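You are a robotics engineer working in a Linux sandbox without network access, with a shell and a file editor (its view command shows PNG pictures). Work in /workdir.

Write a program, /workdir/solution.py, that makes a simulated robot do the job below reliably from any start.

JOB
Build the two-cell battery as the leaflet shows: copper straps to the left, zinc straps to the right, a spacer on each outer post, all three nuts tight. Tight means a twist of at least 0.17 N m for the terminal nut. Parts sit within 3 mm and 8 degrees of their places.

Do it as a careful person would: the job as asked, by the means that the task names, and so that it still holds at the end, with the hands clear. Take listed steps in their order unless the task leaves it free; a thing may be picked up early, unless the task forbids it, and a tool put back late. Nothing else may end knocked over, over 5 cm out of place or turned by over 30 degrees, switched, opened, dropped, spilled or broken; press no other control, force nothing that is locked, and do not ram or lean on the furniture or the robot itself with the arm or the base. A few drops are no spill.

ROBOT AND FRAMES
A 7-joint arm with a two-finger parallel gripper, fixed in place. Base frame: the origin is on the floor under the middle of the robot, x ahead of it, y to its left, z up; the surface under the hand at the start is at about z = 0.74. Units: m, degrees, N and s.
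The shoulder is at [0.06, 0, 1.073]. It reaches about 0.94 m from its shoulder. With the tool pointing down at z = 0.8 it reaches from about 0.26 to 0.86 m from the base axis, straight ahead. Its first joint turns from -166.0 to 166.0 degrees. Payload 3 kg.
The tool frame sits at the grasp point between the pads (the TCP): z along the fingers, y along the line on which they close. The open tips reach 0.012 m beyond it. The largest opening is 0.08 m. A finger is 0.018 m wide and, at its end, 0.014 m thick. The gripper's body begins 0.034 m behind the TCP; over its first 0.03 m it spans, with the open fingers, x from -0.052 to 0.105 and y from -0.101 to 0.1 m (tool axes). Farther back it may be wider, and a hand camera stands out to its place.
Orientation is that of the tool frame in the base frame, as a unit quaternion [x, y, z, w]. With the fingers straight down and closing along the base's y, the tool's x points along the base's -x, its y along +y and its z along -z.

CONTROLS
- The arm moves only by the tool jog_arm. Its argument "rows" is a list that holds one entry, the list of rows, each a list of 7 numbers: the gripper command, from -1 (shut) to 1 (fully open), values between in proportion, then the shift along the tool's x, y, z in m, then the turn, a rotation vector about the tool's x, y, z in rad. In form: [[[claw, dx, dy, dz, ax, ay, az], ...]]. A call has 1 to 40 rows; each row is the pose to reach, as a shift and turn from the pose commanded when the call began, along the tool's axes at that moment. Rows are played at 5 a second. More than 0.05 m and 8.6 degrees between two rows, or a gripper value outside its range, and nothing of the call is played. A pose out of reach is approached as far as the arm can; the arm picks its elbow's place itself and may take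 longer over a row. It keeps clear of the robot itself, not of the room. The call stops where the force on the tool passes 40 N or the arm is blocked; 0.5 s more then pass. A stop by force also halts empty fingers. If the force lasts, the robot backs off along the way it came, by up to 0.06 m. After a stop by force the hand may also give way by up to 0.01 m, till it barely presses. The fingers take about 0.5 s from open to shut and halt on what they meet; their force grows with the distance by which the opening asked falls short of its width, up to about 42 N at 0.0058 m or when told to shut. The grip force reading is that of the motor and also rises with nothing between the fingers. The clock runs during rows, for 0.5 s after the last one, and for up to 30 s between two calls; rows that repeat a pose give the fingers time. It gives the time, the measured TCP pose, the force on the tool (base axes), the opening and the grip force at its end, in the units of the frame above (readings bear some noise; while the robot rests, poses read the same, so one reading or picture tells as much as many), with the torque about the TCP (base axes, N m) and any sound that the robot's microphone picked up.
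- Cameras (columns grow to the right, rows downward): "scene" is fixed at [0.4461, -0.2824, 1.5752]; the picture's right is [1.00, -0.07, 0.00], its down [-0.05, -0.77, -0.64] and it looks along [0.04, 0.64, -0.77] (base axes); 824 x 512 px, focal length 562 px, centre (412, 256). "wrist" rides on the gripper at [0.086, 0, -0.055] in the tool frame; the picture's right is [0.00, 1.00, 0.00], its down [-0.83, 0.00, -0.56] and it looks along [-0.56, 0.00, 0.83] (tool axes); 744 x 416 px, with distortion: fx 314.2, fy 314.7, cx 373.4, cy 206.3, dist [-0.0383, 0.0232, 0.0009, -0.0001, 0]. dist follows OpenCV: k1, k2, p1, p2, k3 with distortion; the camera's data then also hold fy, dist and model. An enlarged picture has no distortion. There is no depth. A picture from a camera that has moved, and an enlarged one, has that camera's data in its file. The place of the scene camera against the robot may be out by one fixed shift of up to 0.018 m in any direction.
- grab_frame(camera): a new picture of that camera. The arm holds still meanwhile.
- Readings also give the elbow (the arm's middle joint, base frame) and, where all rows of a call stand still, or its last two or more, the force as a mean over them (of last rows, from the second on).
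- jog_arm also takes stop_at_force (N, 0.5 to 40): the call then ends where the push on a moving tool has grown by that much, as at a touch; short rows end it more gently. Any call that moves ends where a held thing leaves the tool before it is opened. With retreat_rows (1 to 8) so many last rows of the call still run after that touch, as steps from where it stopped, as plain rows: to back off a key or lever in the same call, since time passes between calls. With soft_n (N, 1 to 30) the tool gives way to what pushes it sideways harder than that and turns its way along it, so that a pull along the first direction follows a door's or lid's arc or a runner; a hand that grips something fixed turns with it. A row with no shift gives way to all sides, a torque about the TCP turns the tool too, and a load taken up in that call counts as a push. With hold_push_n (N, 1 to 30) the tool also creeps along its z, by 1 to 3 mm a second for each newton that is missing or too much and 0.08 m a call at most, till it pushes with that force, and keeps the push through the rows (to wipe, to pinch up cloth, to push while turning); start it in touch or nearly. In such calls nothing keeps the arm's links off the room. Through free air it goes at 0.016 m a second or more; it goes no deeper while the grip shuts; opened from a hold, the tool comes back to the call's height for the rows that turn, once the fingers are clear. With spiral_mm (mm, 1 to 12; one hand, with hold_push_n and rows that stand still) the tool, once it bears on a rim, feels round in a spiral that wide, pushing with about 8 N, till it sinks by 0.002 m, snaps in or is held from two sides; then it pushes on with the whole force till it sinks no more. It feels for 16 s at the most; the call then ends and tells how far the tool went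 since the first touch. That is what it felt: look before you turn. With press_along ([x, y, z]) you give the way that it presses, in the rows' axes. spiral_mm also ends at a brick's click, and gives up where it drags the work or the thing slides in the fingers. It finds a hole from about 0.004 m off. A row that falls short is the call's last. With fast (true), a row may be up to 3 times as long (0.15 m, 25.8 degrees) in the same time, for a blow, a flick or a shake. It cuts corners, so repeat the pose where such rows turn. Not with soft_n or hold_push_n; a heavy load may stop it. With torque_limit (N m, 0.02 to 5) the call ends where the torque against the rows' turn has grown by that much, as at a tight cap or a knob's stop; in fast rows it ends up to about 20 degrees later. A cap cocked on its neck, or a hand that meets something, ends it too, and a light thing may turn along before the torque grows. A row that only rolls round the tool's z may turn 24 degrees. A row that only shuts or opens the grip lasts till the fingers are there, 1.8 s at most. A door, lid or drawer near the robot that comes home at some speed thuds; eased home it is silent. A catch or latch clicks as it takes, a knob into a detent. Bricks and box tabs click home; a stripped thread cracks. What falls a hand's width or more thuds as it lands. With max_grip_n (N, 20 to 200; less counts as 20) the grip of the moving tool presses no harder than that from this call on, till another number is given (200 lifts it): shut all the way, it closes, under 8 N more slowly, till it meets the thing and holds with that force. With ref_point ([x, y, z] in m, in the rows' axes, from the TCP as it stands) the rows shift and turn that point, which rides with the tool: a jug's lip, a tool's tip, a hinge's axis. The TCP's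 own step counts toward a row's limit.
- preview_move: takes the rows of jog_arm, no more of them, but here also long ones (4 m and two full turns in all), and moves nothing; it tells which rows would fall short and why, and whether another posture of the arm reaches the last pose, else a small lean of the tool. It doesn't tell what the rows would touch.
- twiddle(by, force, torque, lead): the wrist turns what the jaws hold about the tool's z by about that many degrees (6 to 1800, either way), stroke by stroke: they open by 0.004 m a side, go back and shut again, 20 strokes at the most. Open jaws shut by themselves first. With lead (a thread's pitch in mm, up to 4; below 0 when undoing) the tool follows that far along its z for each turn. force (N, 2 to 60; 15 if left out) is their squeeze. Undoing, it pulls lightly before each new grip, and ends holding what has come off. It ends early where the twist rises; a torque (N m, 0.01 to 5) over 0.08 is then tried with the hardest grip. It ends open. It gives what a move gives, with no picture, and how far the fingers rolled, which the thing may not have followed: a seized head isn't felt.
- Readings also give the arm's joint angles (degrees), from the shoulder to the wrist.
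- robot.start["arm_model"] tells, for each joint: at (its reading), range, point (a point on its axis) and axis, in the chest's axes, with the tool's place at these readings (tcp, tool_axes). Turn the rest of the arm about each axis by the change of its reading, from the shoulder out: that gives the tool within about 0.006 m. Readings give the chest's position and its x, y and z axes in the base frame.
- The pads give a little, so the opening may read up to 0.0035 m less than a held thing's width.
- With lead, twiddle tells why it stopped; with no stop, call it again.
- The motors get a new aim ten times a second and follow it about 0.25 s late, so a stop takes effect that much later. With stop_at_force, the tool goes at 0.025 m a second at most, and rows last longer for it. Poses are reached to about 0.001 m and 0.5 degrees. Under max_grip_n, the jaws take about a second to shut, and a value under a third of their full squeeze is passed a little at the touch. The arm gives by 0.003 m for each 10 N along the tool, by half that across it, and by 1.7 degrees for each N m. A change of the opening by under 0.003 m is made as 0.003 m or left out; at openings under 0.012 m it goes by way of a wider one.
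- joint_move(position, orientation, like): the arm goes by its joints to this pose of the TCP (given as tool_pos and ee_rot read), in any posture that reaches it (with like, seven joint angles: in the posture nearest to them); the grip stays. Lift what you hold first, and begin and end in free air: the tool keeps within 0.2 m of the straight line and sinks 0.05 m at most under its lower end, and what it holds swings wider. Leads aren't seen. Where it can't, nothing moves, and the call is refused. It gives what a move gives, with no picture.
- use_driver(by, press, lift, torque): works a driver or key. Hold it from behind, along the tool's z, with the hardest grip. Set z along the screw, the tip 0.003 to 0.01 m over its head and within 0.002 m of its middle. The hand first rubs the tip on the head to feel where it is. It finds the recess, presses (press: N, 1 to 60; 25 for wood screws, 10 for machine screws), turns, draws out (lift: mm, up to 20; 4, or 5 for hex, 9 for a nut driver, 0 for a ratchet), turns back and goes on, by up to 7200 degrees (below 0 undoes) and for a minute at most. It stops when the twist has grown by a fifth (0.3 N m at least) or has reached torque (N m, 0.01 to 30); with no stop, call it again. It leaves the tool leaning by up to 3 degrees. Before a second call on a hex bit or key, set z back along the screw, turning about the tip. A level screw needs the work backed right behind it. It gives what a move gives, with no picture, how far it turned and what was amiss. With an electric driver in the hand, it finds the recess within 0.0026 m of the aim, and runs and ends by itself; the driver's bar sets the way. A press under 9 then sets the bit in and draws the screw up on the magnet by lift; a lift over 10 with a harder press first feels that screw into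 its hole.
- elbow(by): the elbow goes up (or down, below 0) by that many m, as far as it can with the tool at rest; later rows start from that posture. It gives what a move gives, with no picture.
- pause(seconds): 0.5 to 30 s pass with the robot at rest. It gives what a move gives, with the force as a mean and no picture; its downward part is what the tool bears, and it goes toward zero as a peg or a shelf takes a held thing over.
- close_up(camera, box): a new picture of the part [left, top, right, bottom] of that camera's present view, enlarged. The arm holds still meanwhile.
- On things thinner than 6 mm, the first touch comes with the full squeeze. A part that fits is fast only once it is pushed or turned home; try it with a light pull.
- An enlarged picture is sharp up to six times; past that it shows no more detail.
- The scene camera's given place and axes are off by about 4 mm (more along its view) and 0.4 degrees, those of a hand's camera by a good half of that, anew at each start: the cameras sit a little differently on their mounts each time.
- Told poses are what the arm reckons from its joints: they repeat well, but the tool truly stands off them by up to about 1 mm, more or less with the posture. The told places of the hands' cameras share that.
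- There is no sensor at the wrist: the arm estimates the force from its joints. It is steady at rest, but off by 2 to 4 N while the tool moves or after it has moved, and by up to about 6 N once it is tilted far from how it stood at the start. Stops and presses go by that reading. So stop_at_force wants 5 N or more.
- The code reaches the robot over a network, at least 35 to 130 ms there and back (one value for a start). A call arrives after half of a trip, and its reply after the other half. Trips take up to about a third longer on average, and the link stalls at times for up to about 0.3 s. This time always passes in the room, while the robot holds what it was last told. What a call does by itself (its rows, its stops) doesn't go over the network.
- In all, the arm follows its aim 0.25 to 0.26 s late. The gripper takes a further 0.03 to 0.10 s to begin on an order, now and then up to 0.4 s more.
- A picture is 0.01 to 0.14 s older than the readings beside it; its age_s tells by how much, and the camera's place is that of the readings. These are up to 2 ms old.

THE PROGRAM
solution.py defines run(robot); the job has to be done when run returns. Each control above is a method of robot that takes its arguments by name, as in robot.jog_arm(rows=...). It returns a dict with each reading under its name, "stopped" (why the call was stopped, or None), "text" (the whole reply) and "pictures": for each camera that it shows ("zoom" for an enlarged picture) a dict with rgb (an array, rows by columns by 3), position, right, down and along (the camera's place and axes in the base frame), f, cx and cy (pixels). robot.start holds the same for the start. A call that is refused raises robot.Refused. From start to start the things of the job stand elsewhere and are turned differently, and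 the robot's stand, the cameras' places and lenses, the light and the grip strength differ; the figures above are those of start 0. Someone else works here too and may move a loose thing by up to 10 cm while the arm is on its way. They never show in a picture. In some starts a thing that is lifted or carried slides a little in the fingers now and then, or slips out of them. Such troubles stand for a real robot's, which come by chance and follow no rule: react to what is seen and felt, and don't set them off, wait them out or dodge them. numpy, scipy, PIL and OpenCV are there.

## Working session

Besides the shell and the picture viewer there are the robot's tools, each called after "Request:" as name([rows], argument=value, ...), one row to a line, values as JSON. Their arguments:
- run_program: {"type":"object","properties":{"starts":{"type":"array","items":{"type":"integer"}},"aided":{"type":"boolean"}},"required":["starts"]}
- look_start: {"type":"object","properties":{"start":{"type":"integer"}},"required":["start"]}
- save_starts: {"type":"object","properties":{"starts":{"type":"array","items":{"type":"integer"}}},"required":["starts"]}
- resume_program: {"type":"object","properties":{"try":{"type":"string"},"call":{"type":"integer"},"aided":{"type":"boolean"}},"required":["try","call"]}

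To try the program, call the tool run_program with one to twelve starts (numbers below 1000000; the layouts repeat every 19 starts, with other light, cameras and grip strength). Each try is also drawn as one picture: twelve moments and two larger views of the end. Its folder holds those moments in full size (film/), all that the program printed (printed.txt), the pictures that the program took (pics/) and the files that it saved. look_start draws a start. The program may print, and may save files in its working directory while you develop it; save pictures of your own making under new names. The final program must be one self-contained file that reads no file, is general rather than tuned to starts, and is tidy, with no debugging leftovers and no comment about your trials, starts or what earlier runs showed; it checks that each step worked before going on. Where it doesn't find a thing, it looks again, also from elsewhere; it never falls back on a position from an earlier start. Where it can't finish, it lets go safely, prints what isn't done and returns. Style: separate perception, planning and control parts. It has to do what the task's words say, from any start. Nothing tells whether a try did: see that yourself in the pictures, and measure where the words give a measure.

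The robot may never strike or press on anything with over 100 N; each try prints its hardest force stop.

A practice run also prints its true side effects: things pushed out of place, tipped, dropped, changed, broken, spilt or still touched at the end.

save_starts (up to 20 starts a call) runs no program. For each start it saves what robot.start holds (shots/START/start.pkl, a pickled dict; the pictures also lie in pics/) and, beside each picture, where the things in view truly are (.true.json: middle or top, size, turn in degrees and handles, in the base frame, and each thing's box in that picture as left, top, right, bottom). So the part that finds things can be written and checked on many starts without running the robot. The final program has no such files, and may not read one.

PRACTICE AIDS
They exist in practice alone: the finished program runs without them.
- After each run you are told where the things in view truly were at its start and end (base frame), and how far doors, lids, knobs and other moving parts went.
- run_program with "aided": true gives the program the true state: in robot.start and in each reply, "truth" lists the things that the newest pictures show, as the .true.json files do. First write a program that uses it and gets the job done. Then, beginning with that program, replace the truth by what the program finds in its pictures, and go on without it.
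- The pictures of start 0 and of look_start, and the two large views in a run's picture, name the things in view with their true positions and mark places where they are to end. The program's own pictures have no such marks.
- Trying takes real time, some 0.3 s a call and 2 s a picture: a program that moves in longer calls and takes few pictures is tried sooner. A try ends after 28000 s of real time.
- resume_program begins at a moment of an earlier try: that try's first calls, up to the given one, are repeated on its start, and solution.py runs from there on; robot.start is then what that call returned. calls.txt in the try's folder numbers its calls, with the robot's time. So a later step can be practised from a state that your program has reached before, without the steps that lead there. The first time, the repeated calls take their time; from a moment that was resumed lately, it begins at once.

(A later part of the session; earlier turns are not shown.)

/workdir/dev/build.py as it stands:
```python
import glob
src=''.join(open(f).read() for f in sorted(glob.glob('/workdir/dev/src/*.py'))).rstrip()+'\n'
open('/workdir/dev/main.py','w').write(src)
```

```bash
cd /workdir; ls; ls dev; ls dev/src; wc -l dev/src/*; cat dev/stub.py; cat dev/harness.py; ls runs | tail -20
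```

```text
dev
pics
runs
shots
solution.py
start0
__pycache__
bench.py
bias.py
bias2.py
build.py
cmap.py
cover.py
dims.py
edit.py
geo.py
harness.py
lg.sh
lib.py
main.py
mont.py
nuts.py
pl.py
refit.py
regress.py
show.py
slips.py
solution_dev.py
src
src_v1
src_v2
src_v3
src_v4
src_v5
src_v5b
stub.py
sum.sh
tools.py
10_geometry.py
20_shapes.py
25_scene.py
30_vision.py
35_search.py
40_planning.py
45_grasps.py
50_arm.py
60_lookout.py
70_job.py
   103 dev/src/10_geometry.py
   272 dev/src/20_shapes.py
    96 dev/src/25_scene.py
   287 dev/src/30_vision.py
   325 dev/src/35_search.py
   171 dev/src/40_planning.py
   390 dev/src/45_grasps.py
   192 dev/src/50_arm.py
   227 dev/src/60_lookout.py
   279 dev/src/70_job.py
  2342 total
import sys; sys.path.insert(0,'/workdir/dev')
import harness, main
harness.DROP={}
harness.MOCK=None
def run(robot): harness.run(main,robot)
"""Development wrapper: logs calls, saves views, logs fits against the truth."""
import sys,time,pickle,cv2,numpy as np,os,resource,traceback
sys.path.insert(0,'/workdir/dev')
cv2.setNumThreads(1)
np.set_printoptions(precision=4,suppress=True,linewidth=200)
OUT=sys.stdout
DROP={}; MOCK=None; TILT=0
class Spy:
    def __init__(s,robot): s.r=robot; s.start=robot.start; s.Refused=robot.Refused; s.n=0; s.last=robot.start; s.truth=robot.start.get('truth'); s.t=robot.start['t']; s.armed=False; s.rng=np.random.default_rng(int(abs(sum(robot.start['joint angles']))*10)+int(robot.start['pictures']['wrist']['f']*100))
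    def __getattr__(s,name):
        f=getattr(s.r,name)
        def call(**kw):
            if name=='jog_arm' and s.armed and len(kw)==1 and len(kw['rows'][0])>8:
                s.armed=False; rows=kw['rows'][0]; w=s.last['width']
                far=np.linalg.norm(np.array(rows)[:,1:4],axis=1)
                k=int(np.argmax(far>min(s.rng.choice([.05,.06,.07,.08] if TILT else [.03,.05,.07,.09,.11,.12]),far.max()-1e-6)))
                k=min(k,len(rows)-4); claw=min(1,2*(w+.012)/.08-1)
                print('INJECT at',far[k].round(3))
                if TILT:
                    from scipy.spatial.transform import Rotation as R
                    x=rows[k]; R0=R.from_rotvec(x[4:])
                    tl=[[x[0]]+x[1:4]+(R0*R.from_rotvec([0,np.radians(a),0])).as_rotvec().tolist() for a in np.arange(1,5)*TILT/4]
                    r=f(rows=[rows[:k+1]+tl+[[claw]+tl[-1][1:]]*4+[[-1]+tl[-1][1:]]*3]); s.n+=1; s.last=r
                else: r=f(rows=[rows[:k]+[[claw]+x[1:] for x in rows[k:k+3]]+[[-1]+rows[k+2][1:]]*3]); s.n+=1; s.last=r
                r=dict(r); r['stopped']='the held thing left the tool'; return r
            r=f(**kw); s.n+=1
            if 'tool_pos' in r: s.last=r
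            if r.get('truth'): s.truth=r['truth']
            if name not in('close_up','preview_move'):
                o={k:v for k,v in kw.items() if k!='rows'}
                extra={k:v for k,v in r.items() if k not in STD}
                o.pop('press_along',0)
                print('#%d %s n=%d %s t=%.0f p=%s F=%s M=%.2f g=%.0f w=%.4f j=%s %s %s'%(s.n,name[:3],len(kw.get('rows',[[]])[0]),o or '',r['t'],r['tool_pos'],r['wrist_force'],r['moment'][2],r['grip_force'],r['width'],[round(j) for j in r['joint angles']],'STOP '+r['stopped'] if r['stopped'] else '',extra or ''))
            return r
        return call
STD={'stopped','text','t','tool_pos','ee_rot','wrist_force','moment','width','grip_force','joint angles','elbow','chest position','chest axes','pictures','truth','scene','wrist','mean force',"joints allow a turn about the tool's z of"}
TN={'jar':'battery jar','copper sleeve':'copper sleeve','porous pot':'porous pot','zinc rod':'zinc rod','spacer':'spacer washer','nut':'terminal nut','parts board':'parts board','rod block':'rod block','leaflet':'leaflet'}
def mm(v): return '['+' '.join('%.1f'%(1000*x) for x in v)+']'
def setup(M,robot):
    sys.stdout=open('log.txt','w',buffering=1)
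    spy=Spy(robot); look=M.Arm.look; count=[0]
    def logged(self,points=None):
        v=look(self,points); v.name='v%03d'%count[0]; count[0]+=1
        cv2.imwrite(v.name+'.png',v.rgb[:,:,::-1],[cv2.IMWRITE_PNG_COMPRESSION,1])
        pickle.dump(dict(position=v.told[:3,3],right=v.told[:3,0],down=v.told[:3,1],along=v.told[:3,2],f=v.f,cx=v.centre[0]+.5,cy=v.centre[1]+.5,tp=self.tool[:3,3],tR=self.tool[:3,:3],w=self.width,truth=spy.truth,seat=self.camera.seat,cast=self.camera.cast),open(v.name+'.pkl','wb'))
        print('#%d look %s f=%.0f'%(spy.n,v.name,v.f)); return v
    M.Arm.look=logged
    def versus(shape,T):
        c=[t for t in spy.truth or [] if t['name']==TN.get(shape.name)]
        if not c: return ''
        P=M.apply(T,shape.hull); mid=(P.min(0)+P.max(0))/2
        if shape.lug and M.lean(T)<10: mid=M.apply(T,(shape.hull.min(0)+shape.hull.max(0))/2)
        t=min(c,key=lambda t:np.linalg.norm(mid-t['centre']))
        s='TRUTH d=%s tilt %s'%(mm(mid-t['centre']),t['tilt'])
        if shape.lug: s+=' dyaw %.1f'%M.wrap(M.bearing(T[:3,0])-t['yaw']-(180 if shape is M.SLEEVE else 0))
        return s
    depth=[0]; fits=[]
    def traced(name):
        f=getattr(M,name)
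        def g(*a,**k):
            depth[0]+=1
            try: r=f(*a,**k)
            finally: depth[0]-=1
            if depth[0]==0:
                shape=a[0]
                if name=='search':
                    print('  search',shape.name,'anyhow' if len(a)>4 and a[4] else '',' | '.join('q%.2f s%.1f %s l%.0f %s'%(x.quality,x.seen,x.pose[:3,3].round(3),M.lean(x.pose),versus(shape,x.pose)) for x in r[:5]))
                elif name!='calibrate':
                    guess,views=(a[1]@a[2],[a[3]]) if name=='locate_held' else (a[1],a[2])
                    d=M.invert(guess)@r.pose
                    fits.append((name,shape.name,[v.name for v in views],guess,r.pose,r.quality,r.seen,[(s.name,T) for s,T in (k.get('others') or (a[-1] if name!='fit_shape' else []))]))
                    pickle.dump(fits,open('fits.pkl','wb'))
                    print('  %s %s q%.2f s%.2f moved %s rot %s lean %.1f %s'%(name,shape.name,r.quality,r.seen,mm(M.apply(r.pose,shape.middle)-M.apply(guess,shape.middle)),np.degrees(M.Rotation.from_matrix(d[:3,:3]).as_rotvec()).round(1),M.lean(r.pose),versus(shape,r.pose)))
            return r
        setattr(M,name,g)
    for n in('search','locate','locate_held','fit_shape','calibrate'): traced(n)
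    choose=M.Builder.choose
    def chosen(self,seat):
        sc=self.scene
        pickle.dump(dict(table=sc.table,size=sc.table_size,things=[(t.shape.name,t.pose) for t in sc.things],settled=[t.settled for t in sc.things],sockets=sc.sockets,seat=self.arm.camera.seat,cast=self.arm.camera.cast),open('scene.pkl' if not os.path.exists('scene.pkl') else 'scene_%d.pkl'%spy.n,'wb'))
        out=t=choose(self,seat); direct=t.seat is seat; a,b=t.part.pose@t.grip,t.target@t.grip
        print('== %s %s cost %.1f depth %.4f off %.4f tilt %.0f/%.0f roll %.0f/%.0f r %.2f at %s  [%s]'%(seat.name,'direct' if direct else 'STAGE %s %.0f>%.0f'%(t.part.shape.name,M.lean(t.part.pose),M.lean(t.target)),t.cost,t.part.shape.body.high-t.grip[2,3]+.012,M.span(t.grip[:3,3],0),180-M.lean(a),180-M.lean(b),*[M.swing_and_yaw(x)[1]-M.azimuth(x[:3,3]) for x in (a,b)],M.span(a[:3,3],M.SHOULDER),t.part.pose[:3,3].round(3),usage()))
        return out
    M.Builder.choose=chosen
    push=M.Builder.push
    def pushed(self,part):
        print('== %s PUSH'%self.todo[0].name,part.pose[:3,3].round(3),'lean %.0f'%M.lean(part.pose)); return push(self,part)
    M.Builder.push=pushed
    sits=M.sits
    def sat(part,seat,base):
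        r=sits(part,seat,base); off=M.invert(base@seat.pose)@part.pose
        if sys._getframe(1).f_code.co_name!='fill': return r
        print('  SITS' if r else '  NOT SEATED',seat.name,mm(off[:3,3]),'lean %.1f yaw %.1f'%(M.lean(off),M.bearing(off[:3,0]) if part.shape.lug else 0)); return r
    M.sits=sat
    pick=M.Builder.pick; done=set()
    def picked(self,transfer):
        pick(self,transfer); seat=self.todo[0].name
        if seat not in done and spy.rng.random()<DROP.get(transfer.part.shape.name,0): spy.armed=True
        done.add(seat)
    M.Builder.pick=picked
    if MOCK:
        tighten=M.Builder.tighten
        M.Builder.tighten=lambda self,nut,seat: tighten(self,nut,seat) if seat.name in MOCK else True
    def say(*a):
        print('!!',*a); print(*a,file=OUT)
    M.print=say
    return spy
T0=time.time()
def usage():
    u=resource.getrusage(resource.RUSAGE_SELF); return 'real %.0f cpu %.0f s %.0f MB'%(time.time()-T0,u.ru_utime+u.ru_stime,u.ru_maxrss/1024)
def run(M,robot):
    spy=setup(M,robot)
    try: M.run(spy)
    except Exception:
        traceback.print_exc(file=sys.stdout); raise
    finally: print('END',usage()); print(usage(),'sim',spy.last['t'],file=OUT)
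029_start168
030_start152
030_start153
030_start154
030_start156
030_start159
030_start162
030_start167
030_start170
031_start171
031_start172
031_start173
031_start174
031_start175
031_start176
031_start177
031_start178
032_start173
032_start174
033_start174
```

```bash
cd /workdir; cat dev/src/70_job.py
```

```text
# ======================================================================================
# Control: the job
# ======================================================================================

TRIES = 16
SNUG, TIGHT = 0.15, 0.19


class Builder:
    """Fills the seats one after another, and checks each before it goes on."""

    def __init__(self, robot):
        self.arm = Arm(robot)
        self.lookout = Lookout(self.arm)
        self.todo = leaflet_steps()
        self.doubts = []
        self.setbacks = 0

    @property
    def scene(self):
        return self.lookout.scene

    @property
    def base(self):
        return self.lookout.base.pose

    def build(self):
        self.lookout.survey()
        while self.todo:
            seat, setbacks = self.todo[0], self.setbacks
            self.persist(seat)
            self.todo.pop(0)
            if seat.shape is ROD and self.setbacks > setbacks:
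                self.recheck_pot(seat)

    def recheck_pot(self, seat):
        """A rod that went astray may have shifted its pot. Then both have to go in anew."""
        place = (self.base @ seat.pose)[:3, 3]
        pot, rod = (min(self.scene.all(shape), key=lambda thing: span(thing.pose[:3, 3], place))
                    for shape in (POT, ROD))
        its_seats = [other for other in leaflet_steps() if sits(pot, other, self.base)]
        self.lookout.glance_at(pot)
        for other in its_seats:
            if not sits(pot, other, self.base):
                pot.settled = rod.settled = False
                self.todo[:0] = [other, seat]

    def persist(self, seat):
        """Works on a seat till it is filled, and recovers from setbacks."""
        for _ in range(TRIES):
            try:
                if self.fill(seat):
                    return
            except Setback as setback:
                print(f"{seat.name}: {setback}")
                place = self.arm.tool[:3, 3]
                if not self.free_hand() or self.lookout.missing():
                    self.lookout.look_around(place, Thing(seat.shape, self.base @ seat.pose))
            self.setbacks += 1
        raise Stuck(f"the {seat.name} did not work out")

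    def fill(self, seat):
        """Brings a part to the seat, or on its way there. Tells whether the step is done."""
        part = next((thing for thing in self.scene.things if sits(thing, seat, self.base)), None)
        if part:
            self.lookout.examine(part)
        else:
            transfer = self.choose(seat)
            if not self.approach(transfer):
                return False
            self.pick(transfer)
            if transfer.seat is not seat:
                self.set_down(transfer.target)
                return False
            part = self.put(transfer.target, seat)
        if sits(part, seat, self.base) and seat.shape is JAR and self.setbacks:
            self.sound(part)
        part.settled = sits(part, seat, self.base) and (
            seat.shape is not NUT or self.tighten(part, seat))
        return part.settled

    def choose(self, seat):
        """The next transfer for a seat. While there is none, the parts get a look and a push."""
        for turned in (0.0, 70.0, -60.0, 30.0, -30.0):
            transfer = plan_step(seat, self.base, self.scene)
            if not transfer:
                self.lookout.reconsider(seat.shape, turned)
                transfer = (plan_step(seat, self.base, self.scene)
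                            or plan_step(seat, self.base, self.scene, clearing=True))
            if transfer:
                return transfer
            if not any(self.push(part) for part in self.scene.loose(seat.shape)):
                self.scene.barred.clear()
        raise Stuck(f"there is no {seat.shape.name} that the hand can get at")

    def push(self, part):
        """Pushes a part toward the open and finds it again. Tells whether there was a way."""
        arm, stroke = self.arm, plan_push(part, self.scene)
        if not stroke:
            return False
        start, end = stroke
        self.lookout.travel(backed_off(start))
        arm.shut(GRIP)
        if not arm.feel(start):
            arm.move(end, stride=0.002, stop_at_force=TOUCH)
        arm.feel(shifted(arm.aim, 0.03 * UP + 0.15 * (start - end)[:3, 3]))
        self.lookout.look_around(part.pose[:3, 3])
        return True

    def approach(self, transfer):
        """Takes a close look at the part. Tells whether the plan for it still holds."""
        planned = transfer.part.pose @ transfer.grip
        self.arm.opening = WIDEST
        self.lookout.travel(backed_off(planned))
        self.lookout.inspect(transfer.part)
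        distance, angle = separation(planned, transfer.part.pose @ transfer.grip)
        return distance < 0.005 and angle < 8.0

    def pick(self, transfer):
        arm, part = self.arm, transfer.part
        grasp = part.pose @ transfer.grip
        across, arm.opening = transfer.jaws
        arm.play(np.array([backed_off(grasp)] * 3))
        if arm.feel(grasp):
            self.scene.barred.append(grasp)
            raise Setback("the hand met something on its way to the part")
        arm.shut(GRIP if across > 0.03 else FIRM_GRIP)
        if abs(arm.width - across) > min(0.004, 0.6 * across):
            raise Setback("the fingers missed the part")
        self.scene.take(part)
        arm.load = Thing(part.shape, invert(transfer.grip))

    def carry_over(self, target):
        """Brings the held part over a target. Gives how far it is above it."""
        lift = CARRY_Z - apply(target, self.arm.load.shape.hull)[:, 2].min()
        self.lookout.travel(self.arm.holding(target, lift))
        return lift

    def put(self, target, seat):
        """Carries the held part to a seat and lets go of it there."""
        arm = self.arm
        lift = self.carry_over(target)
        for wary in (True, True, False):
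            self.lookout.inspect_load()
            arm.hover(arm.holding(target, lift))
            self.lower(target, seat, wary)
            if arm.has_lowered(target):
                return self.release(shifted(target, -seat.early * UP))
            self.setbacks += 1
            arm.move(at_height(arm.aim, arm.holding(target, lift)[2, 3]), stride=0.01)
        raise Setback("the part does not go down")

    def lower(self, target, seat, wary):
        """Lowers the held part over its stud or into its hollow, as far as it will go.

        A lug that misses its stud gives way too easily to be felt, so a wary try watches it.
        """
        arm = self.arm
        if seat.post is not None:
            if arm.feel(arm.holding(target, seat.depth + 0.016)):
                return
            target = shifted(target, self.lookout.inspect_load(self.base @ pose(seat.post * EX)))
        elif arm.feel(arm.holding(target, seat.depth + 0.003)):
            return
        arm.hover(arm.holding(target, seat.depth + 0.003))
        if wary and seat.shape.lug and seat.post is not None:
            if self.lookout.lug_has_moved():
                return
            arm.creep(arm.holding(target, seat.depth - 0.0035))
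            if self.lookout.lug_has_moved():
                return
        if arm.creep(arm.holding(target)) and not arm.has_lowered(target):
            arm.grope()

    def set_down(self, target):
        """Puts the held part on the table by touch, or a rod back into its block."""
        arm = self.arm
        if arm.load.shape is ROD and lean(target) < 20.0:
            self.put(target, SOCKET)
            return
        lift = self.carry_over(target)
        with suppress(Setback):
            self.lookout.inspect_load()
        arm.hover(arm.holding(target, lift))
        if not arm.feel(arm.holding(target, 0.006)):
            arm.hover(arm.holding(target, 0.006))
            arm.creep(arm.holding(target, -0.006))
        self.release(target)

    def release(self, place):
        """Lets go of the held part, draws back and looks how it has come to rest."""
        arm, part = self.arm, Thing(self.arm.load.shape, place)
        self.scene.things.append(part)
        arm.open(openings(part.shape)[1])
        arm.feel(backed_off(arm.aim, 0.03))
        arm.opening = WIDEST
        arm.move(backed_off(arm.aim, BACK_OFF - 0.03))
        self.lookout.inspect(part)
        return part

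    def sound(self, jar):
        """Glass shows too little to tell a jar's mouth from its floor, so the fingers feel."""
        arm, inside = self.arm, plan_sounding(jar, self.scene)
        self.lookout.travel(backed_off(inside))
        arm.shut(GRIP)
        arm.feel(backed_off(inside, 0.012))
        if arm.creep(inside):
            jar.pose = end_for_end(JAR, jar.pose)
        arm.move(backed_off(inside))

    def run_down(self, nut, home):
        """Runs a nut down its stud. Tells whether it has come down on the straps."""
        for _ in range(4):
            with self.hand_at(nut, home):
                snug = self.arm.twiddle(1800.0, SNUG)
            if nut.pose[2, 3] - home[2] < (0.002 if snug else 0.001):
                return True
        return False

    def tighten(self, nut, seat):
        """Runs a nut down, wrenches it and tries its twist. Tells whether it is home."""
        home = apply(self.base @ seat.pose, -THREAD * UP)
        if not self.run_down(nut, home):
            return False
        for _ in range(6):
            with self.hand_at(nut, home):
                self.arm.wrench()
                tight = self.arm.twiddle(720.0, TIGHT)
            if tight:
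                return True
        self.doubts.append(f"the {seat.name} could not be felt to be tight")
        return True

    @contextmanager
    def hand_at(self, nut, home):
        """Has the open fingers round a nut on its stud; then draws back and looks at the nut."""
        arm, grasp = self.arm, plan_twiddle(np.r_[home[:2], nut.pose[2, 3]])
        arm.opening = openings(NUT)[1]
        self.lookout.travel(backed_off(grasp, 0.03))
        if arm.feel(grasp):
            raise Setback("the hand met something on its way to the nut")
        wrist = arm.wrist
        yield
        nut.pose = shifted(nut.pose, (arm.tool - grasp)[2, 3] * UP)
        arm.feel(backed_off(arm.aim, 0.03))
        arm.wind_to(wrist)
        self.lookout.inspect(nut)

    def free_hand(self):
        """Sets down what the hand holds and draws back. Tells whether a part was set down."""
        arm = self.arm
        with suppress(Setback):
            if arm.load:
                self.set_down(plan_set_down(arm.load, self.scene))
                return True
        with suppress(Setback):
            if arm.load:
                arm.feel(at_height(arm.aim, TABLE_Z))
        arm.open(min(arm.width + 2 * FINGER_GAP, WIDEST))
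        arm.feel(backed_off(arm.aim, 0.03))
        return False

    def withdraw(self):
        if self.scene:
            self.free_hand()
            self.arm.move(at_height(self.arm.aim, max(self.arm.aim[2, 3], TABLE_Z + 0.25)))


def run(robot):
    builder = Builder(robot)
    try:
        builder.build()
    except (Stuck, robot.Refused) as trouble:
        print(f"Stopped: {trouble}")
    builder.withdraw()
    if builder.todo or builder.doubts:
        print("Not done:", ", ".join(builder.doubts + [seat.name for seat in builder.todo]))
    else:
        print("The battery is built and its three nuts are tight.")
```

```bash
cd /workdir; cat dev/src/60_lookout.py
```

```text
# ======================================================================================
# Control: keeping track of the scene
# ======================================================================================

KIT = {BLOCK: 1, BOARD: 1, SLEEVE: 2, POT: 2, ROD: 2, NUT: 3, SPACER: 2, JAR: 2}


class Lookout:
    """Moves the camera about and keeps the scene up to date.

    Mirages are the places where a close look did not find the thing that was thought there.
    """

    def __init__(self, arm):
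        self.arm = arm
        self.scene = None
        self.base = None
        self.mirages = []

    def travel(self, goal):
        """Goes to a pose over all things. If there is no way, tries from the first posture."""
        arm = self.arm
        points = apply(arm.load.pose, arm.load.shape.hull) if arm.load else np.zeros((0, 3))
        stopped = arm.follow(route(arm.aim, goal, self.scene, points))
        if stopped == OUT_OF_REACH:
            arm.unwind()
            stopped = arm.follow(route(arm.aim, goal, self.scene, points))
        if stopped:
            self.scene.barred.append(goal)
            raise Setback(f"the arm did not get there: {stopped}")

    def views_of(self, points, distance, yaws):
        """Whole views of some points, from those sides that the arm can get to."""
        ground, views = Ground(self.scene), []
        self.arm.opening = WIDEST
        for point, yaw in zip(points, yaws):
            goal = vantage(point, distance, ground, yaw)
            if goal is not None:
                with suppress(Setback):
                    self.travel(goal)
                    views.append(self.arm.look())
        return views

    def sweep(self, turned=0.0):
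        """Views that together show all of the table that the arm can reach."""
        table, side = self.scene.table, 0.27 * self.scene.table_size[1]
        points = [(x, y * side, TABLE_Z + 0.02) for x, y in (
            (0.15, -1), (0.15, 0), (0.15, 1), (0.38, 1), (0.38, 0), (0.38, -1))]
        return self.views_of(apply(table, points), 0.36, [bearing(table[:3, 0]) + turned] * 6)

    def overview(self, direction):
        """From high up: the table, the light's colour and the leaflet."""
        high = SHOULDER + 0.42 * heading(direction) + 0.18 * UP
        self.arm.swing(pose(high, hand_rotation(direction, -8.0)))
        view = self.arm.look()
        self.arm.camera.cast = np.median(view.tint[blue_pixels(view)], axis=0)
        scene = find_table([view])
        leaflet = scene and scene.table_size.min() > 0.5 and find_leaflet([view], scene)
        if leaflet:
            scene.things.append(leaflet)
            self.scene = scene

    def find_base(self, views):
        """Finds the base, and looks at it from three sides to calibrate the camera."""
        fits = search(BASE, views, self.scene, count=3)
        if not fits:
            return []
        base, more = Thing(BASE, fits[0].pose, settled=True), []
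        self.scene.things.append(base)
        middle = base.pose[:3, 3]
        for turned in (-85.0, 0.0, 85.0):
            with suppress(Setback):
                self.travel(pose(middle + 0.23 * UP, hand_rotation(azimuth(middle) + turned)))
                more.append(self.arm.look())
        base.pose = calibrate(self.arm.camera, base.pose, more)
        if base.pose is None:
            self.scene.things.remove(base)
        else:
            self.base = base
        return more

    def missing(self):
        return {shape: count - len(self.scene.all(shape)) for shape, count in KIT.items()
                if count > len(self.scene.all(shape))}

    def review(self, views, anyhow, near=None):
        """Drops what the views show to be gone, and searches them for what is missing."""
        scene = self.scene
        for thing in [t for t in scene.things if t.shape in KIT and not t.settled]:
            fit = locate(thing.shape, thing.pose, views, scene.besides(thing))
            if fit.seen > 0.6 and fit.quality < FAIR:
                scene.things.remove(thing)
            elif fit.seen > 0.6:
                thing.pose = fit.pose
        for shape, count in self.missing().items():
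            for fit in search(shape, views, scene, near, anyhow, 2 * count + 2):
                doubtful = fit.quality < SURE
                if (shape not in self.missing() or clashes(shape, fit.pose[None], scene)[0]
                        or doubtful and any(span(fit.pose[:3, 3], m) < 0.01 for m in self.mirages)):
                    continue
                scene.things.append(Thing(shape, fit.pose))
                if doubtful and anyhow and shape in PARTS:
                    with suppress(Setback):
                        self.examine(scene.things[-1])

    def survey(self):
        """Finds the table, the base and all the parts."""
        table = find_table([View(self.arm.robot.start["pictures"]["scene"], Camera())])
        middle = apply(table.table, table.table_size[0] / 2 * EX) if table else self.arm.aim[:3, 3]
        for turned in (0.0, -15.0, 15.0, -40.0, 40.0):
            if not self.scene:
                self.overview(azimuth(middle) + turned)
        if not self.scene:
            raise Stuck("the table and the leaflet are not to be seen")
        self.take_stock(anyhow=False)
        if not self.base:
            raise Stuck("the base is not to be seen")

    def take_stock(self, anyhow=True):
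        """Looks over the whole table, from other sides too while something is missing."""
        for turned in (0.0, 70.0, -60.0):
            views = self.sweep(turned)
            if views and not self.base:
                views += self.find_base(views)
            if views and self.base:
                self.review(views, anyhow or turned != 0.0)
                if not self.missing():
                    return

    def look_around(self, point, hunch=None):
        """After trouble at some point: looks there, and all over if that isn't enough.

        The hunch is a part on its seat, where a lost one may have come to rest.
        """
        point = np.r_[point[:2], TABLE_Z + 0.03]
        views = self.views_of([point] * 2, 0.3, azimuth(point) + np.array([-30.0, 60.0]))
        if views:
            self.review(views, anyhow=True, near=(point, 0.22))
        if hunch and hunch.shape in self.missing() and span(point, hunch.pose[:3, 3]) < 0.04:
            fit = locate(hunch.shape, hunch.pose, views, self.scene.besides())
            if fit.quality > FAIR + 0.1 and fit.seen > 0.3:
                self.scene.things.append(Thing(hunch.shape, fit.pose))
        if self.missing():
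            self.take_stock()

    def inspect(self, thing, stay=False):
        """Takes a close look at a thing from where the hand is, or else from a better place.

        Only a look at one of its ends tells for sure where a pot has its mouth.
        """
        shape, others, here = thing.shape, self.scene.besides(thing), self.arm.aim
        view = self.arm.look(apply(thing.pose, shape.hull))
        fit = locate(shape, thing.pose, [view], others)
        end_on = shows_end(shape, fit.pose, view)
        if shape in (POT, NUT):
            fit = right_way_up(shape, fit, [view], others, 1.0 if shape is POT and end_on else 1.35)
        unsure = fit.seen < 0.1 or (shape is POT and fit.quality >= FAIR and not end_on)
        twin = any(other is shape and separation(place, fit.pose)[0] < shape.body.radius / 2
                   for other, place in others)
        if unsure and not stay:
            self.examine(thing)
            self.travel(here)
        elif fit.seen < 0.1 or fit.quality < FAIR or twin:
            self.scene.things.remove(thing)
            self.mirages.append(thing.pose[:3, 3])
            raise Setback(f"the {shape.name} is not where it should be")
        else:
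            thing.pose = fit.pose

    def glance_at(self, thing):
        """Follows a thing that may have been nudged. A poor view leaves it as it was."""
        view = self.arm.look(apply(thing.pose, thing.shape.hull))
        fit = locate(thing.shape, thing.pose, [view], self.scene.besides(thing))
        if fit.seen > 0.1 and fit.quality > FAIR:
            thing.pose = fit.pose

    def examine(self, thing, turned=0.0):
        """Goes to a thing and inspects it."""
        middle = apply(thing.pose, thing.shape.middle)
        yaw, slant = azimuth(middle) + turned, 15.0
        if thing.shape is POT and abs(lean(thing.pose) - 90.0) < 40.0:
            ends = bearing(thing.pose[:3, 2]) + np.array([0.0, 180.0])
            yaw, slant = ends[np.abs(wrap(ends - yaw)).argmin()], 45.0
        goal = vantage(middle, 0.2, Ground(self.scene), yaw, slant)
        if goal is None:
            raise Setback(f"the {thing.shape.name} cannot be looked at")
        self.arm.opening = WIDEST
        self.travel(goal)
        self.inspect(thing, stay=True)

    def reconsider(self, shape, turned):
        """Looks anew at the loose parts of a kind, and all over if some thing is missing."""
        for thing in self.scene.loose(shape):
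            with suppress(Setback):
                self.examine(thing, turned)
        if self.missing():
            self.take_stock()

    def inspect_load(self, post=None):
        """Finds how the part sits in the fingers. Gives how far the post is off its place."""
        arm, load = self.arm, self.arm.load
        points = apply(arm.tool @ load.pose, load.shape.hull)
        if post is not None:
            points = np.r_[points, apply(post, POST.hull[POST.hull[:, 2] > FLANGE_TOP + 0.004])]
        view = arm.look(points)
        fit = locate_held(load.shape, arm.tool, load.pose, view, self.scene.besides())
        hold = invert(arm.tool) @ fit.pose
        if fit.quality < FAIR or separation(invert(hold), invert(load.pose))[0] > 0.011:
            raise Setback("the part is not where it was gripped")
        load.pose = hold
        if post is None:
            return np.zeros(3)
        return locate_post(post, view, [*self.scene.besides(self.base), (load.shape, fit.pose)])

    def lug_has_moved(self):
        """Whether the held part's lug is seen to have left its place in the hand."""
        arm, load = self.arm, self.arm.load
        place, lug = arm.tool @ load.pose, load.shape.lug.middle
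        view = arm.look(apply(place, load.shape.hull))
        fit = locate_held(load.shape, arm.tool, load.pose, view, self.scene.besides())
        shift = np.linalg.norm(apply(fit.pose, lug) - apply(place, lug))
        if fit.quality < FAIR or shift < 0.0015:
            return False
        load.pose = invert(arm.tool) @ fit.pose
        return True
```

```bash
cd /workdir; python dev/build.py; cp -r dev/src dev/src_v6; cat > solution.py <<'EOF'
import sys; sys.path.insert(0,'/workdir/dev')
import harness, main
harness.DROP={}
harness.MOCK=['none']
def run(robot): harness.run(main,robot)
EOF
cat dev/lg.sh dev/sum.sh
```

```text
#!/bin/bash
# lg.sh run from-pattern nlines : compact log excerpt
grep -A$3 -m1 -E "$2" runs/$1/log.txt | sed -e "s/{'stop_at_force': 8.0}/feel/" -e 's/ j=\[[^]]*\]//' -e 's/STOP stopped in/STOP/' -e 's/: the force on the tool changed by as much.*/ touch/' -e 's/, / /g' | cut -c1-${4:-170}
#!/bin/bash
# sum.sh run... : plans and setbacks in brief
for r in "$@"; do echo "--- $r"; awk '/^== /{printf "%s%s%s", (n++?" | ":""), substr($2,1,1) substr($3,1,3), ($0~/STAGE/?"*":"")} /hold_push/{printf " GROPE"} /^!! /{printf " <%s>", substr($0,index($0,":")+2,28)} /locate_held/{h++} /^== /{h=0} /locate_held/&&h>2{printf "+"} END{print ""}' runs/$r/log.txt; done
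```

Request:
run_program(starts=[179,180,181,182,183,184], aided=true)

```text
start 179: the program ran to its end; ended at 597 s after 265 calls; force stops 0; side effects: none; picture: runs/034_start179/film.png
truly, at the start (base frame, m): battery jar middle [0.519, 0.064, 0.769], turned -161.0 degrees; copper sleeve middle [0.311, 0.467, 0.785], turned -21.0 degrees; porous pot middle [0.619, 0.371, 0.781], turned -59.0 degrees; zinc rod middle [0.714, 0.218, 0.797], turned -82.0 degrees; spacer washer middle [0.529, 0.214, 0.758], turned -51.0 degrees; battery jar middle [0.177, 0.488, 0.769], turned 104.0 degrees; copper sleeve middle [0.324, 0.626, 0.785], turned -57.0 degrees; porous pot middle [0.658, 0.034, 0.781], turned 167.0 degrees; zinc rod middle [0.766, 0.225, 0.797], turned -82.0 degrees; spacer washer middle [0.56, 0.175, 0.758], turned -51.0 degrees; terminal nut middle [0.349, 0.272, 0.747], turned -166.0 degrees; terminal nut middle [0.407, 0.227, 0.747], turned 134.0 degrees; terminal nut middle [0.421, 0.167, 0.747], turned -68.0 degrees; parts board middle [0.497, 0.253, 0.748], turned -51.0 degrees
truly, at the end (base frame, m): battery jar middle [0.565, 0.31, 0.781], turned -40.0 degrees; copper sleeve middle [0.482, 0.393, 0.801], turned -45.0 degrees; porous pot middle [0.564, 0.309, 0.797], turned 32.0 degrees; zinc rod middle [0.512, 0.362, 0.813], turned -45.0 degrees; spacer washer middle [0.6, 0.275, 0.844], turned -21.0 degrees; battery jar middle [0.493, 0.38, 0.781], turned 153.0 degrees; copper sleeve middle [0.553, 0.322, 0.801], turned -45.0 degrees; porous pot middle [0.494, 0.38, 0.797], turned -103.0 degrees; zinc rod middle [0.583, 0.292, 0.813], turned -45.0 degrees; spacer washer middle [0.459, 0.416, 0.848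], turned -6.0 degrees; terminal nut middle [0.458, 0.416, 0.863], turned -166.0 degrees; terminal nut middle [0.529, 0.345, 0.863], turned 177.0 degrees; terminal nut middle [0.6, 0.274, 0.863], turned 0.0 degrees; parts board middle [0.497, 0.253, 0.748], turned -51.0 degrees; rod block middle [0.74, 0.223, 0.76], turned -82.0 degrees; leaflet middle [0.756, 0.529, 0.873], turned -49.0 degrees
The battery is built and its three nuts are tight.
real 895 cpu 118 s 358 MB sim 596.5

start 180: the program ran to its end; ended at 674 s after 301 calls; force stops 0; side effects: none; picture: runs/034_start180/film.png
truly, at the start (base frame, m): battery jar middle [0.503, 0.553, 0.769], turned -166.0 degrees; copper sleeve middle [0.586, 0.475, 0.785], turned -58.0 degrees; porous pot middle [0.641, 0.228, 0.781], turned -177.0 degrees; zinc rod middle [0.779, 0.255, 0.797], turned -45.0 degrees; spacer washer middle [0.551, 0.197, 0.758], turned -43.0 degrees; battery jar middle [0.198, 0.487, 0.769], turned -159.0 degrees; copper sleeve middle [0.305, 0.615, 0.785], turned -57.0 degrees; porous pot middle [0.653, 0.394, 0.781], turned 144.0 degrees; zinc rod middle [0.816, 0.292, 0.797], turned -45.0 degrees; spacer washer middle [0.588, 0.163, 0.758], turned -43.0 degrees; terminal nut middle [0.462, 0.337, 0.751], turned 134.0 degrees; terminal nut middle [0.475, 0.266, 0.755], turned -43.0 degrees; terminal nut middle [0.417, 0.237, 0.747], turned -37.0 degrees; parts board middle [0.514, 0.231, 0.748], turned -43.0 degrees
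truly, at the end (base frame, m): battery jar middle [0.6, 0.345, 0.781], turned -121.0 degrees; copper sleeve middle [0.588, 0.357, 0.801], turned -45.0 degrees; porous pot middle [0.53, 0.416, 0.797], turned -102.0 degrees; zinc rod middle [0.548, 0.397, 0.813], turned -45.0 degrees; spacer washer middle [0.635, 0.309, 0.844], turned -11.0 degrees; battery jar middle [0.529, 0.415, 0.781], turned -119.0 degrees; copper sleeve middle [0.517, 0.428, 0.801], turned -45.0 degrees; porous pot middle [0.6, 0.345, 0.797], turned -126.0 degrees; zinc rod middle [0.618, 0.327, 0.813], turned -45.0 degrees; spacer washer middle [0.494, 0.452, 0.848], turned -43.0 degrees; terminal nut middle [0.635, 0.31, 0.863], turned 156.0 degrees; terminal nut middle [0.494, 0.451, 0.863], turned -28.0 degrees; terminal nut middle [0.564, 0.38, 0.863], turned -38.0 degrees; parts board middle [0.514, 0.231, 0.748], turned -43.0 degrees; rod block middle [0.797, 0.274, 0.76], turned -45.0 degrees; leaflet middle [0.847, 0.506, 0.873], turned -52.0 degrees
truly, parts that move: lab balance tare button slides from 0 (shut) to 2 (open) mm: -0 at the start, -0 to -0 on the way, -0 at the end
right nut: the part has turned in the fingers
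The battery is built and its three nuts are tight.
real 992 cpu 144 s 385 MB sim 674.1

start 181: the program ran to its end; ended at 677 s after 309 calls; force stops 0; side effects: none; picture: runs/034_start181/film.png
truly, at the start (base frame, m): battery jar middle [0.407, 0.52, 0.769], turned 126.0 degrees; copper sleeve middle [0.197, 0.369, 0.785], turned 79.0 degrees; porous pot middle [0.532, 0.405, 0.781], turned 37.0 degrees; zinc rod middle [0.718, 0.152, 0.797], turned -42.0 degrees; spacer washer middle [0.477, 0.199, 0.758], turned -48.0 degrees; battery jar middle [0.116, 0.462, 0.769], turned 111.0 degrees; copper sleeve middle [0.291, 0.598, 0.785], turned 30.0 degrees; porous pot middle [0.456, 0.1, 0.781], turned 112.0 degrees; zinc rod middle [0.753, 0.191, 0.797], turned -42.0 degrees; spacer washer middle [0.51, 0.162, 0.758], turned -48.0 degrees; terminal nut middle [0.371, 0.199, 0.747], turned 124.0 degrees; terminal nut middle [0.379, 0.311, 0.755], turned -179.0 degrees; terminal nut middle [0.294, 0.328, 0.747], turned 163.0 degrees; rod block middle [0.735, 0.172, 0.76], turned -42.0 degrees; parts board middle [0.444, 0.237, 0.748], turned -48.0 degrees
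truly, at the end (base frame, m): battery jar middle [0.458, 0.345, 0.781], turned 171.0 degrees; copper sleeve middle [0.446, 0.357, 0.801], turned -45.0 degrees; porous pot middle [0.529, 0.274, 0.797], turned -24.0 degrees; zinc rod middle [0.547, 0.255, 0.813], turned -45.0 degrees; spacer washer middle [0.564, 0.239, 0.844], turned -33.0 degrees; battery jar middle [0.529, 0.274, 0.781], turned 119.0 degrees; copper sleeve middle [0.517, 0.286, 0.801], turned -45.0 degrees; porous pot middle [0.458, 0.345, 0.797], turned -177.0 degrees; zinc rod middle [0.478, 0.326, 0.813], turned -45.0 degrees; spacer washer middle [0.423, 0.38, 0.848], turned 8.0 degrees; terminal nut middle [0.423, 0.38, 0.863], turned 171.0 degrees; terminal nut middle [0.494, 0.31, 0.863], turned -99.0 degrees; terminal nut middle [0.564, 0.239, 0.863], turned -77.0 degrees; parts board middle [0.444, 0.236, 0.748], turned -48.0 degrees; rod block middle [0.735, 0.172, 0.76], turned -42.0 degrees; leaflet middle [0.761, 0.497, 0.873], turned -37.0 degrees
truly, parts that move: lab balance tare button slides from 0 (shut) to 2 (open) mm: -0 at the start, -0 to -0 on the way, -0 at the end; lab balance side door slides from 0 (shut) to 108 (open) mm: 0 at the start, 0 to 0 on the way, 0 at the end
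right zinc rod: the part slipped out of the fingers
left nut: the part slipped out of the fingers
middle nut: the part slipped out of the fingers
The battery is built and its three nuts are tight.
real 978 cpu 129 s 359 MB sim 677.1

start 182: the program ran to its end; ended at 660 s after 289 calls; force stops 0; side effects: none; picture: runs/034_start182/film.png
truly, at the start (base frame, m): battery jar middle [0.131, 0.623, 0.769], turned -26.0 degrees; copper sleeve middle [0.332, 0.617, 0.785], turned -62.0 degrees; porous pot middle [0.513, 0.323, 0.781], turned 121.0 degrees; zinc rod middle [0.703, 0.361, 0.797], turned -14.0 degrees; spacer washer middle [0.441, 0.292, 0.758], turned -42.0 degrees; battery jar middle [0.288, 0.475, 0.769], turned -84.0 degrees; copper sleeve middle [0.489, 0.544, 0.785], turned 66.0 degrees; porous pot middle [0.593, 0.238, 0.781], turned 34.0 degrees; zinc rod middle [0.716, 0.411, 0.797], turned -14.0 degrees; spacer washer middle [0.478, 0.258, 0.758], turned -42.0 degrees; terminal nut middle [0.194, 0.505, 0.747], turned 55.0 degrees; terminal nut middle [0.333, 0.297, 0.747], turned 83.0 degrees; terminal nut middle [0.467, 0.355, 0.747], turned -151.0 degrees; safety spectacles middle [-0.075, 0.786, 0.924], turned -55.0 degrees; 20 g calibration weight middle [0.092, 0.87, 0.916], turned -45.0 degrees; weight tray middle [0.078, 0.884, 0.907], turned -45.0 degrees
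truly, at the end (base frame, m): battery jar middle [0.528, 0.416, 0.781], turned -50.0 degrees; copper sleeve middle [0.516, 0.428, 0.801], turned -45.0 degrees; porous pot middle [0.529, 0.415, 0.797], turned 166.0 degrees; zinc rod middle [0.548, 0.397, 0.813], turned -45.0 degrees; spacer washer middle [0.564, 0.381, 0.844], turned -10.0 degrees; battery jar middle [0.459, 0.487, 0.781], turned -24.0 degrees; copper sleeve middle [0.446, 0.499, 0.801], turned -45.0 degrees; porous pot middle [0.458, 0.487, 0.797], turned 94.0 degrees; zinc rod middle [0.477, 0.467, 0.813], turned -45.0 degrees; spacer washer middle [0.423, 0.522, 0.848], turned 18.0 degrees; terminal nut middle [0.494, 0.451, 0.863], turned 63.0 degrees; terminal nut middle [0.423, 0.522, 0.863], turned 124.0 degrees; terminal nut middle [0.564, 0.38, 0.863], turned -133.0 degrees; rod block middle [0.708, 0.386, 0.76], turned -14.0 degrees; parts board middle [0.404, 0.325, 0.748], turned -42.0 degrees; leaflet middle [0.74, 0.643, 0.873], turned -49.0 degrees
The battery is built and its three nuts are tight.
real 931 cpu 131 s 446 MB sim 659.8

start 183: the program ran to its end; ended at 613 s after 227 calls; force stops 0; side effects: none; picture: runs/034_start183/film.png
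truly, at the start (base frame, m): battery jar middle [0.143, 0.679, 0.769], turned -14.0 degrees; copper sleeve middle [0.515, 0.597, 0.785], turned 74.0 degrees; porous pot middle [0.665, 0.146, 0.781], turned -56.0 degrees; zinc rod middle [0.693, 0.337, 0.797], turned -46.0 degrees; spacer washer middle [0.395, 0.446, 0.758], turned -48.0 degrees; battery jar middle [0.322, 0.675, 0.769], turned -176.0 degrees; copper sleeve middle [0.287, 0.827, 0.785], turned -93.0 degrees; porous pot middle [0.626, 0.551, 0.781], turned 159.0 degrees; zinc rod middle [0.73, 0.373, 0.797], turned -46.0 degrees; spacer washer middle [0.428, 0.409, 0.758], turned -48.0 degrees; terminal nut middle [0.255, 0.463, 0.747], turned -81.0 degrees; terminal nut middle [0.322, 0.407, 0.747], turned -126.0 degrees; terminal nut middle [0.473, 0.335, 0.747], turned -176.0 degrees; parts board middle [0.361, 0.484, 0.748], turned -48.0 degrees
truly, at the end (base frame, m): battery jar middle [0.458, 0.558, 0.781], turned -163.0 degrees; copper sleeve middle [0.446, 0.57, 0.801], turned -45.0 degrees; porous pot middle [0.529, 0.487, 0.797], turned 110.0 degrees; zinc rod middle [0.477, 0.539, 0.813], turned -45.0 degrees; spacer washer middle [0.564, 0.452, 0.844], turned -3.0 degrees; battery jar middle [0.529, 0.486, 0.781], turned -176.0 degrees; copper sleeve middle [0.516, 0.499, 0.801], turned -45.0 degrees; porous pot middle [0.458, 0.556, 0.797], turned -96.0 degrees; zinc rod middle [0.73, 0.373, 0.797], turned -46.0 degrees; spacer washer middle [0.423, 0.593, 0.848], turned 14.0 degrees; terminal nut middle [0.255, 0.463, 0.747], turned -81.0 degrees; terminal nut middle [0.322, 0.407, 0.747], turned -126.0 degrees; terminal nut middle [0.473, 0.335, 0.747], turned -176.0 degrees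; parts board middle [0.361, 0.484, 0.748], turned -48.0 degrees; leaflet middle [0.763, 0.685, 0.873], turned -44.0 degrees; rod block middle [0.711, 0.355, 0.76], turned -46.0 degrees
truly, parts that move: lab balance tare button slides from 0 (shut) to 2 (open) mm: -0 at the start, -0 to -0 on the way, -0 at the end
right copper sleeve: the copper sleeve is not where it should be
Stopped: there is no zinc rod that the hand can get at
Not done: right zinc rod, left nut, middle nut, right nut
real 962 cpu 215 s 393 MB sim 613.5

start 184: the program ran to its end; ended at 751 s after 306 calls; force stops 0; side effects: none; picture: runs/034_start184/film.png
truly, at the start (base frame, m): battery jar middle [0.103, 0.486, 0.769], turned 72.0 degrees; copper sleeve middle [0.418, 0.554, 0.785], turned 162.0 degrees; porous pot middle [0.493, 0.207, 0.781], turned 104.0 degrees; zinc rod middle [0.637, 0.289, 0.797], turned -28.0 degrees; spacer washer middle [0.334, 0.255, 0.758], turned -41.0 degrees; battery jar middle [0.226, 0.535, 0.769], turned 91.0 degrees; copper sleeve middle [0.336, 0.639, 0.785], turned 13.0 degrees; porous pot middle [0.442, 0.244, 0.781], turned -163.0 degrees; zinc rod middle [0.662, 0.335, 0.797], turned -28.0 degrees; spacer washer middle [0.371, 0.222, 0.758], turned -41.0 degrees; terminal nut middle [0.289, 0.393, 0.747], turned 110.0 degrees; terminal nut middle [0.244, 0.341, 0.755], turned 68.0 degrees; terminal nut middle [0.338, 0.349, 0.747], turned -163.0 degrees; parts board middle [0.296, 0.288, 0.748], turned -41.0 degrees; rod block middle [0.649, 0.312, 0.76], turned -28.0 degrees
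truly, at the end (base frame, m): battery jar middle [0.388, 0.416, 0.781], turned 46.0 degrees; copper sleeve middle [0.375, 0.428, 0.801], turned -45.0 degrees; porous pot middle [0.458, 0.345, 0.797], turned 164.0 degrees; zinc rod middle [0.407, 0.397, 0.813], turned -45.0 degrees; spacer washer middle [0.494, 0.31, 0.844], turned -12.0 degrees; battery jar middle [0.458, 0.345, 0.781], turned 94.0 degrees; copper sleeve middle [0.446, 0.358, 0.801], turned -45.0 degrees; porous pot middle [0.387, 0.416, 0.797], turned -133.0 degrees; zinc rod middle [0.477, 0.327, 0.813], turned -45.0 degrees; spacer washer middle [0.352, 0.452, 0.848], turned 19.0 degrees; terminal nut middle [0.423, 0.381, 0.863], turned -152.0 degrees; terminal nut middle [0.352, 0.451, 0.863], turned 114.0 degrees; terminal nut middle [0.493, 0.31, 0.863], turned -127.0 degrees; rod block middle [0.649, 0.312, 0.76], turned -28.0 degrees; parts board middle [0.296, 0.288, 0.748], turned -41.0 degrees; leaflet middle [0.683, 0.554, 0.873], turned -45.0 degrees
The battery is built and its three nuts are tight.
real 1145 cpu 221 s 412 MB sim 750.8
```

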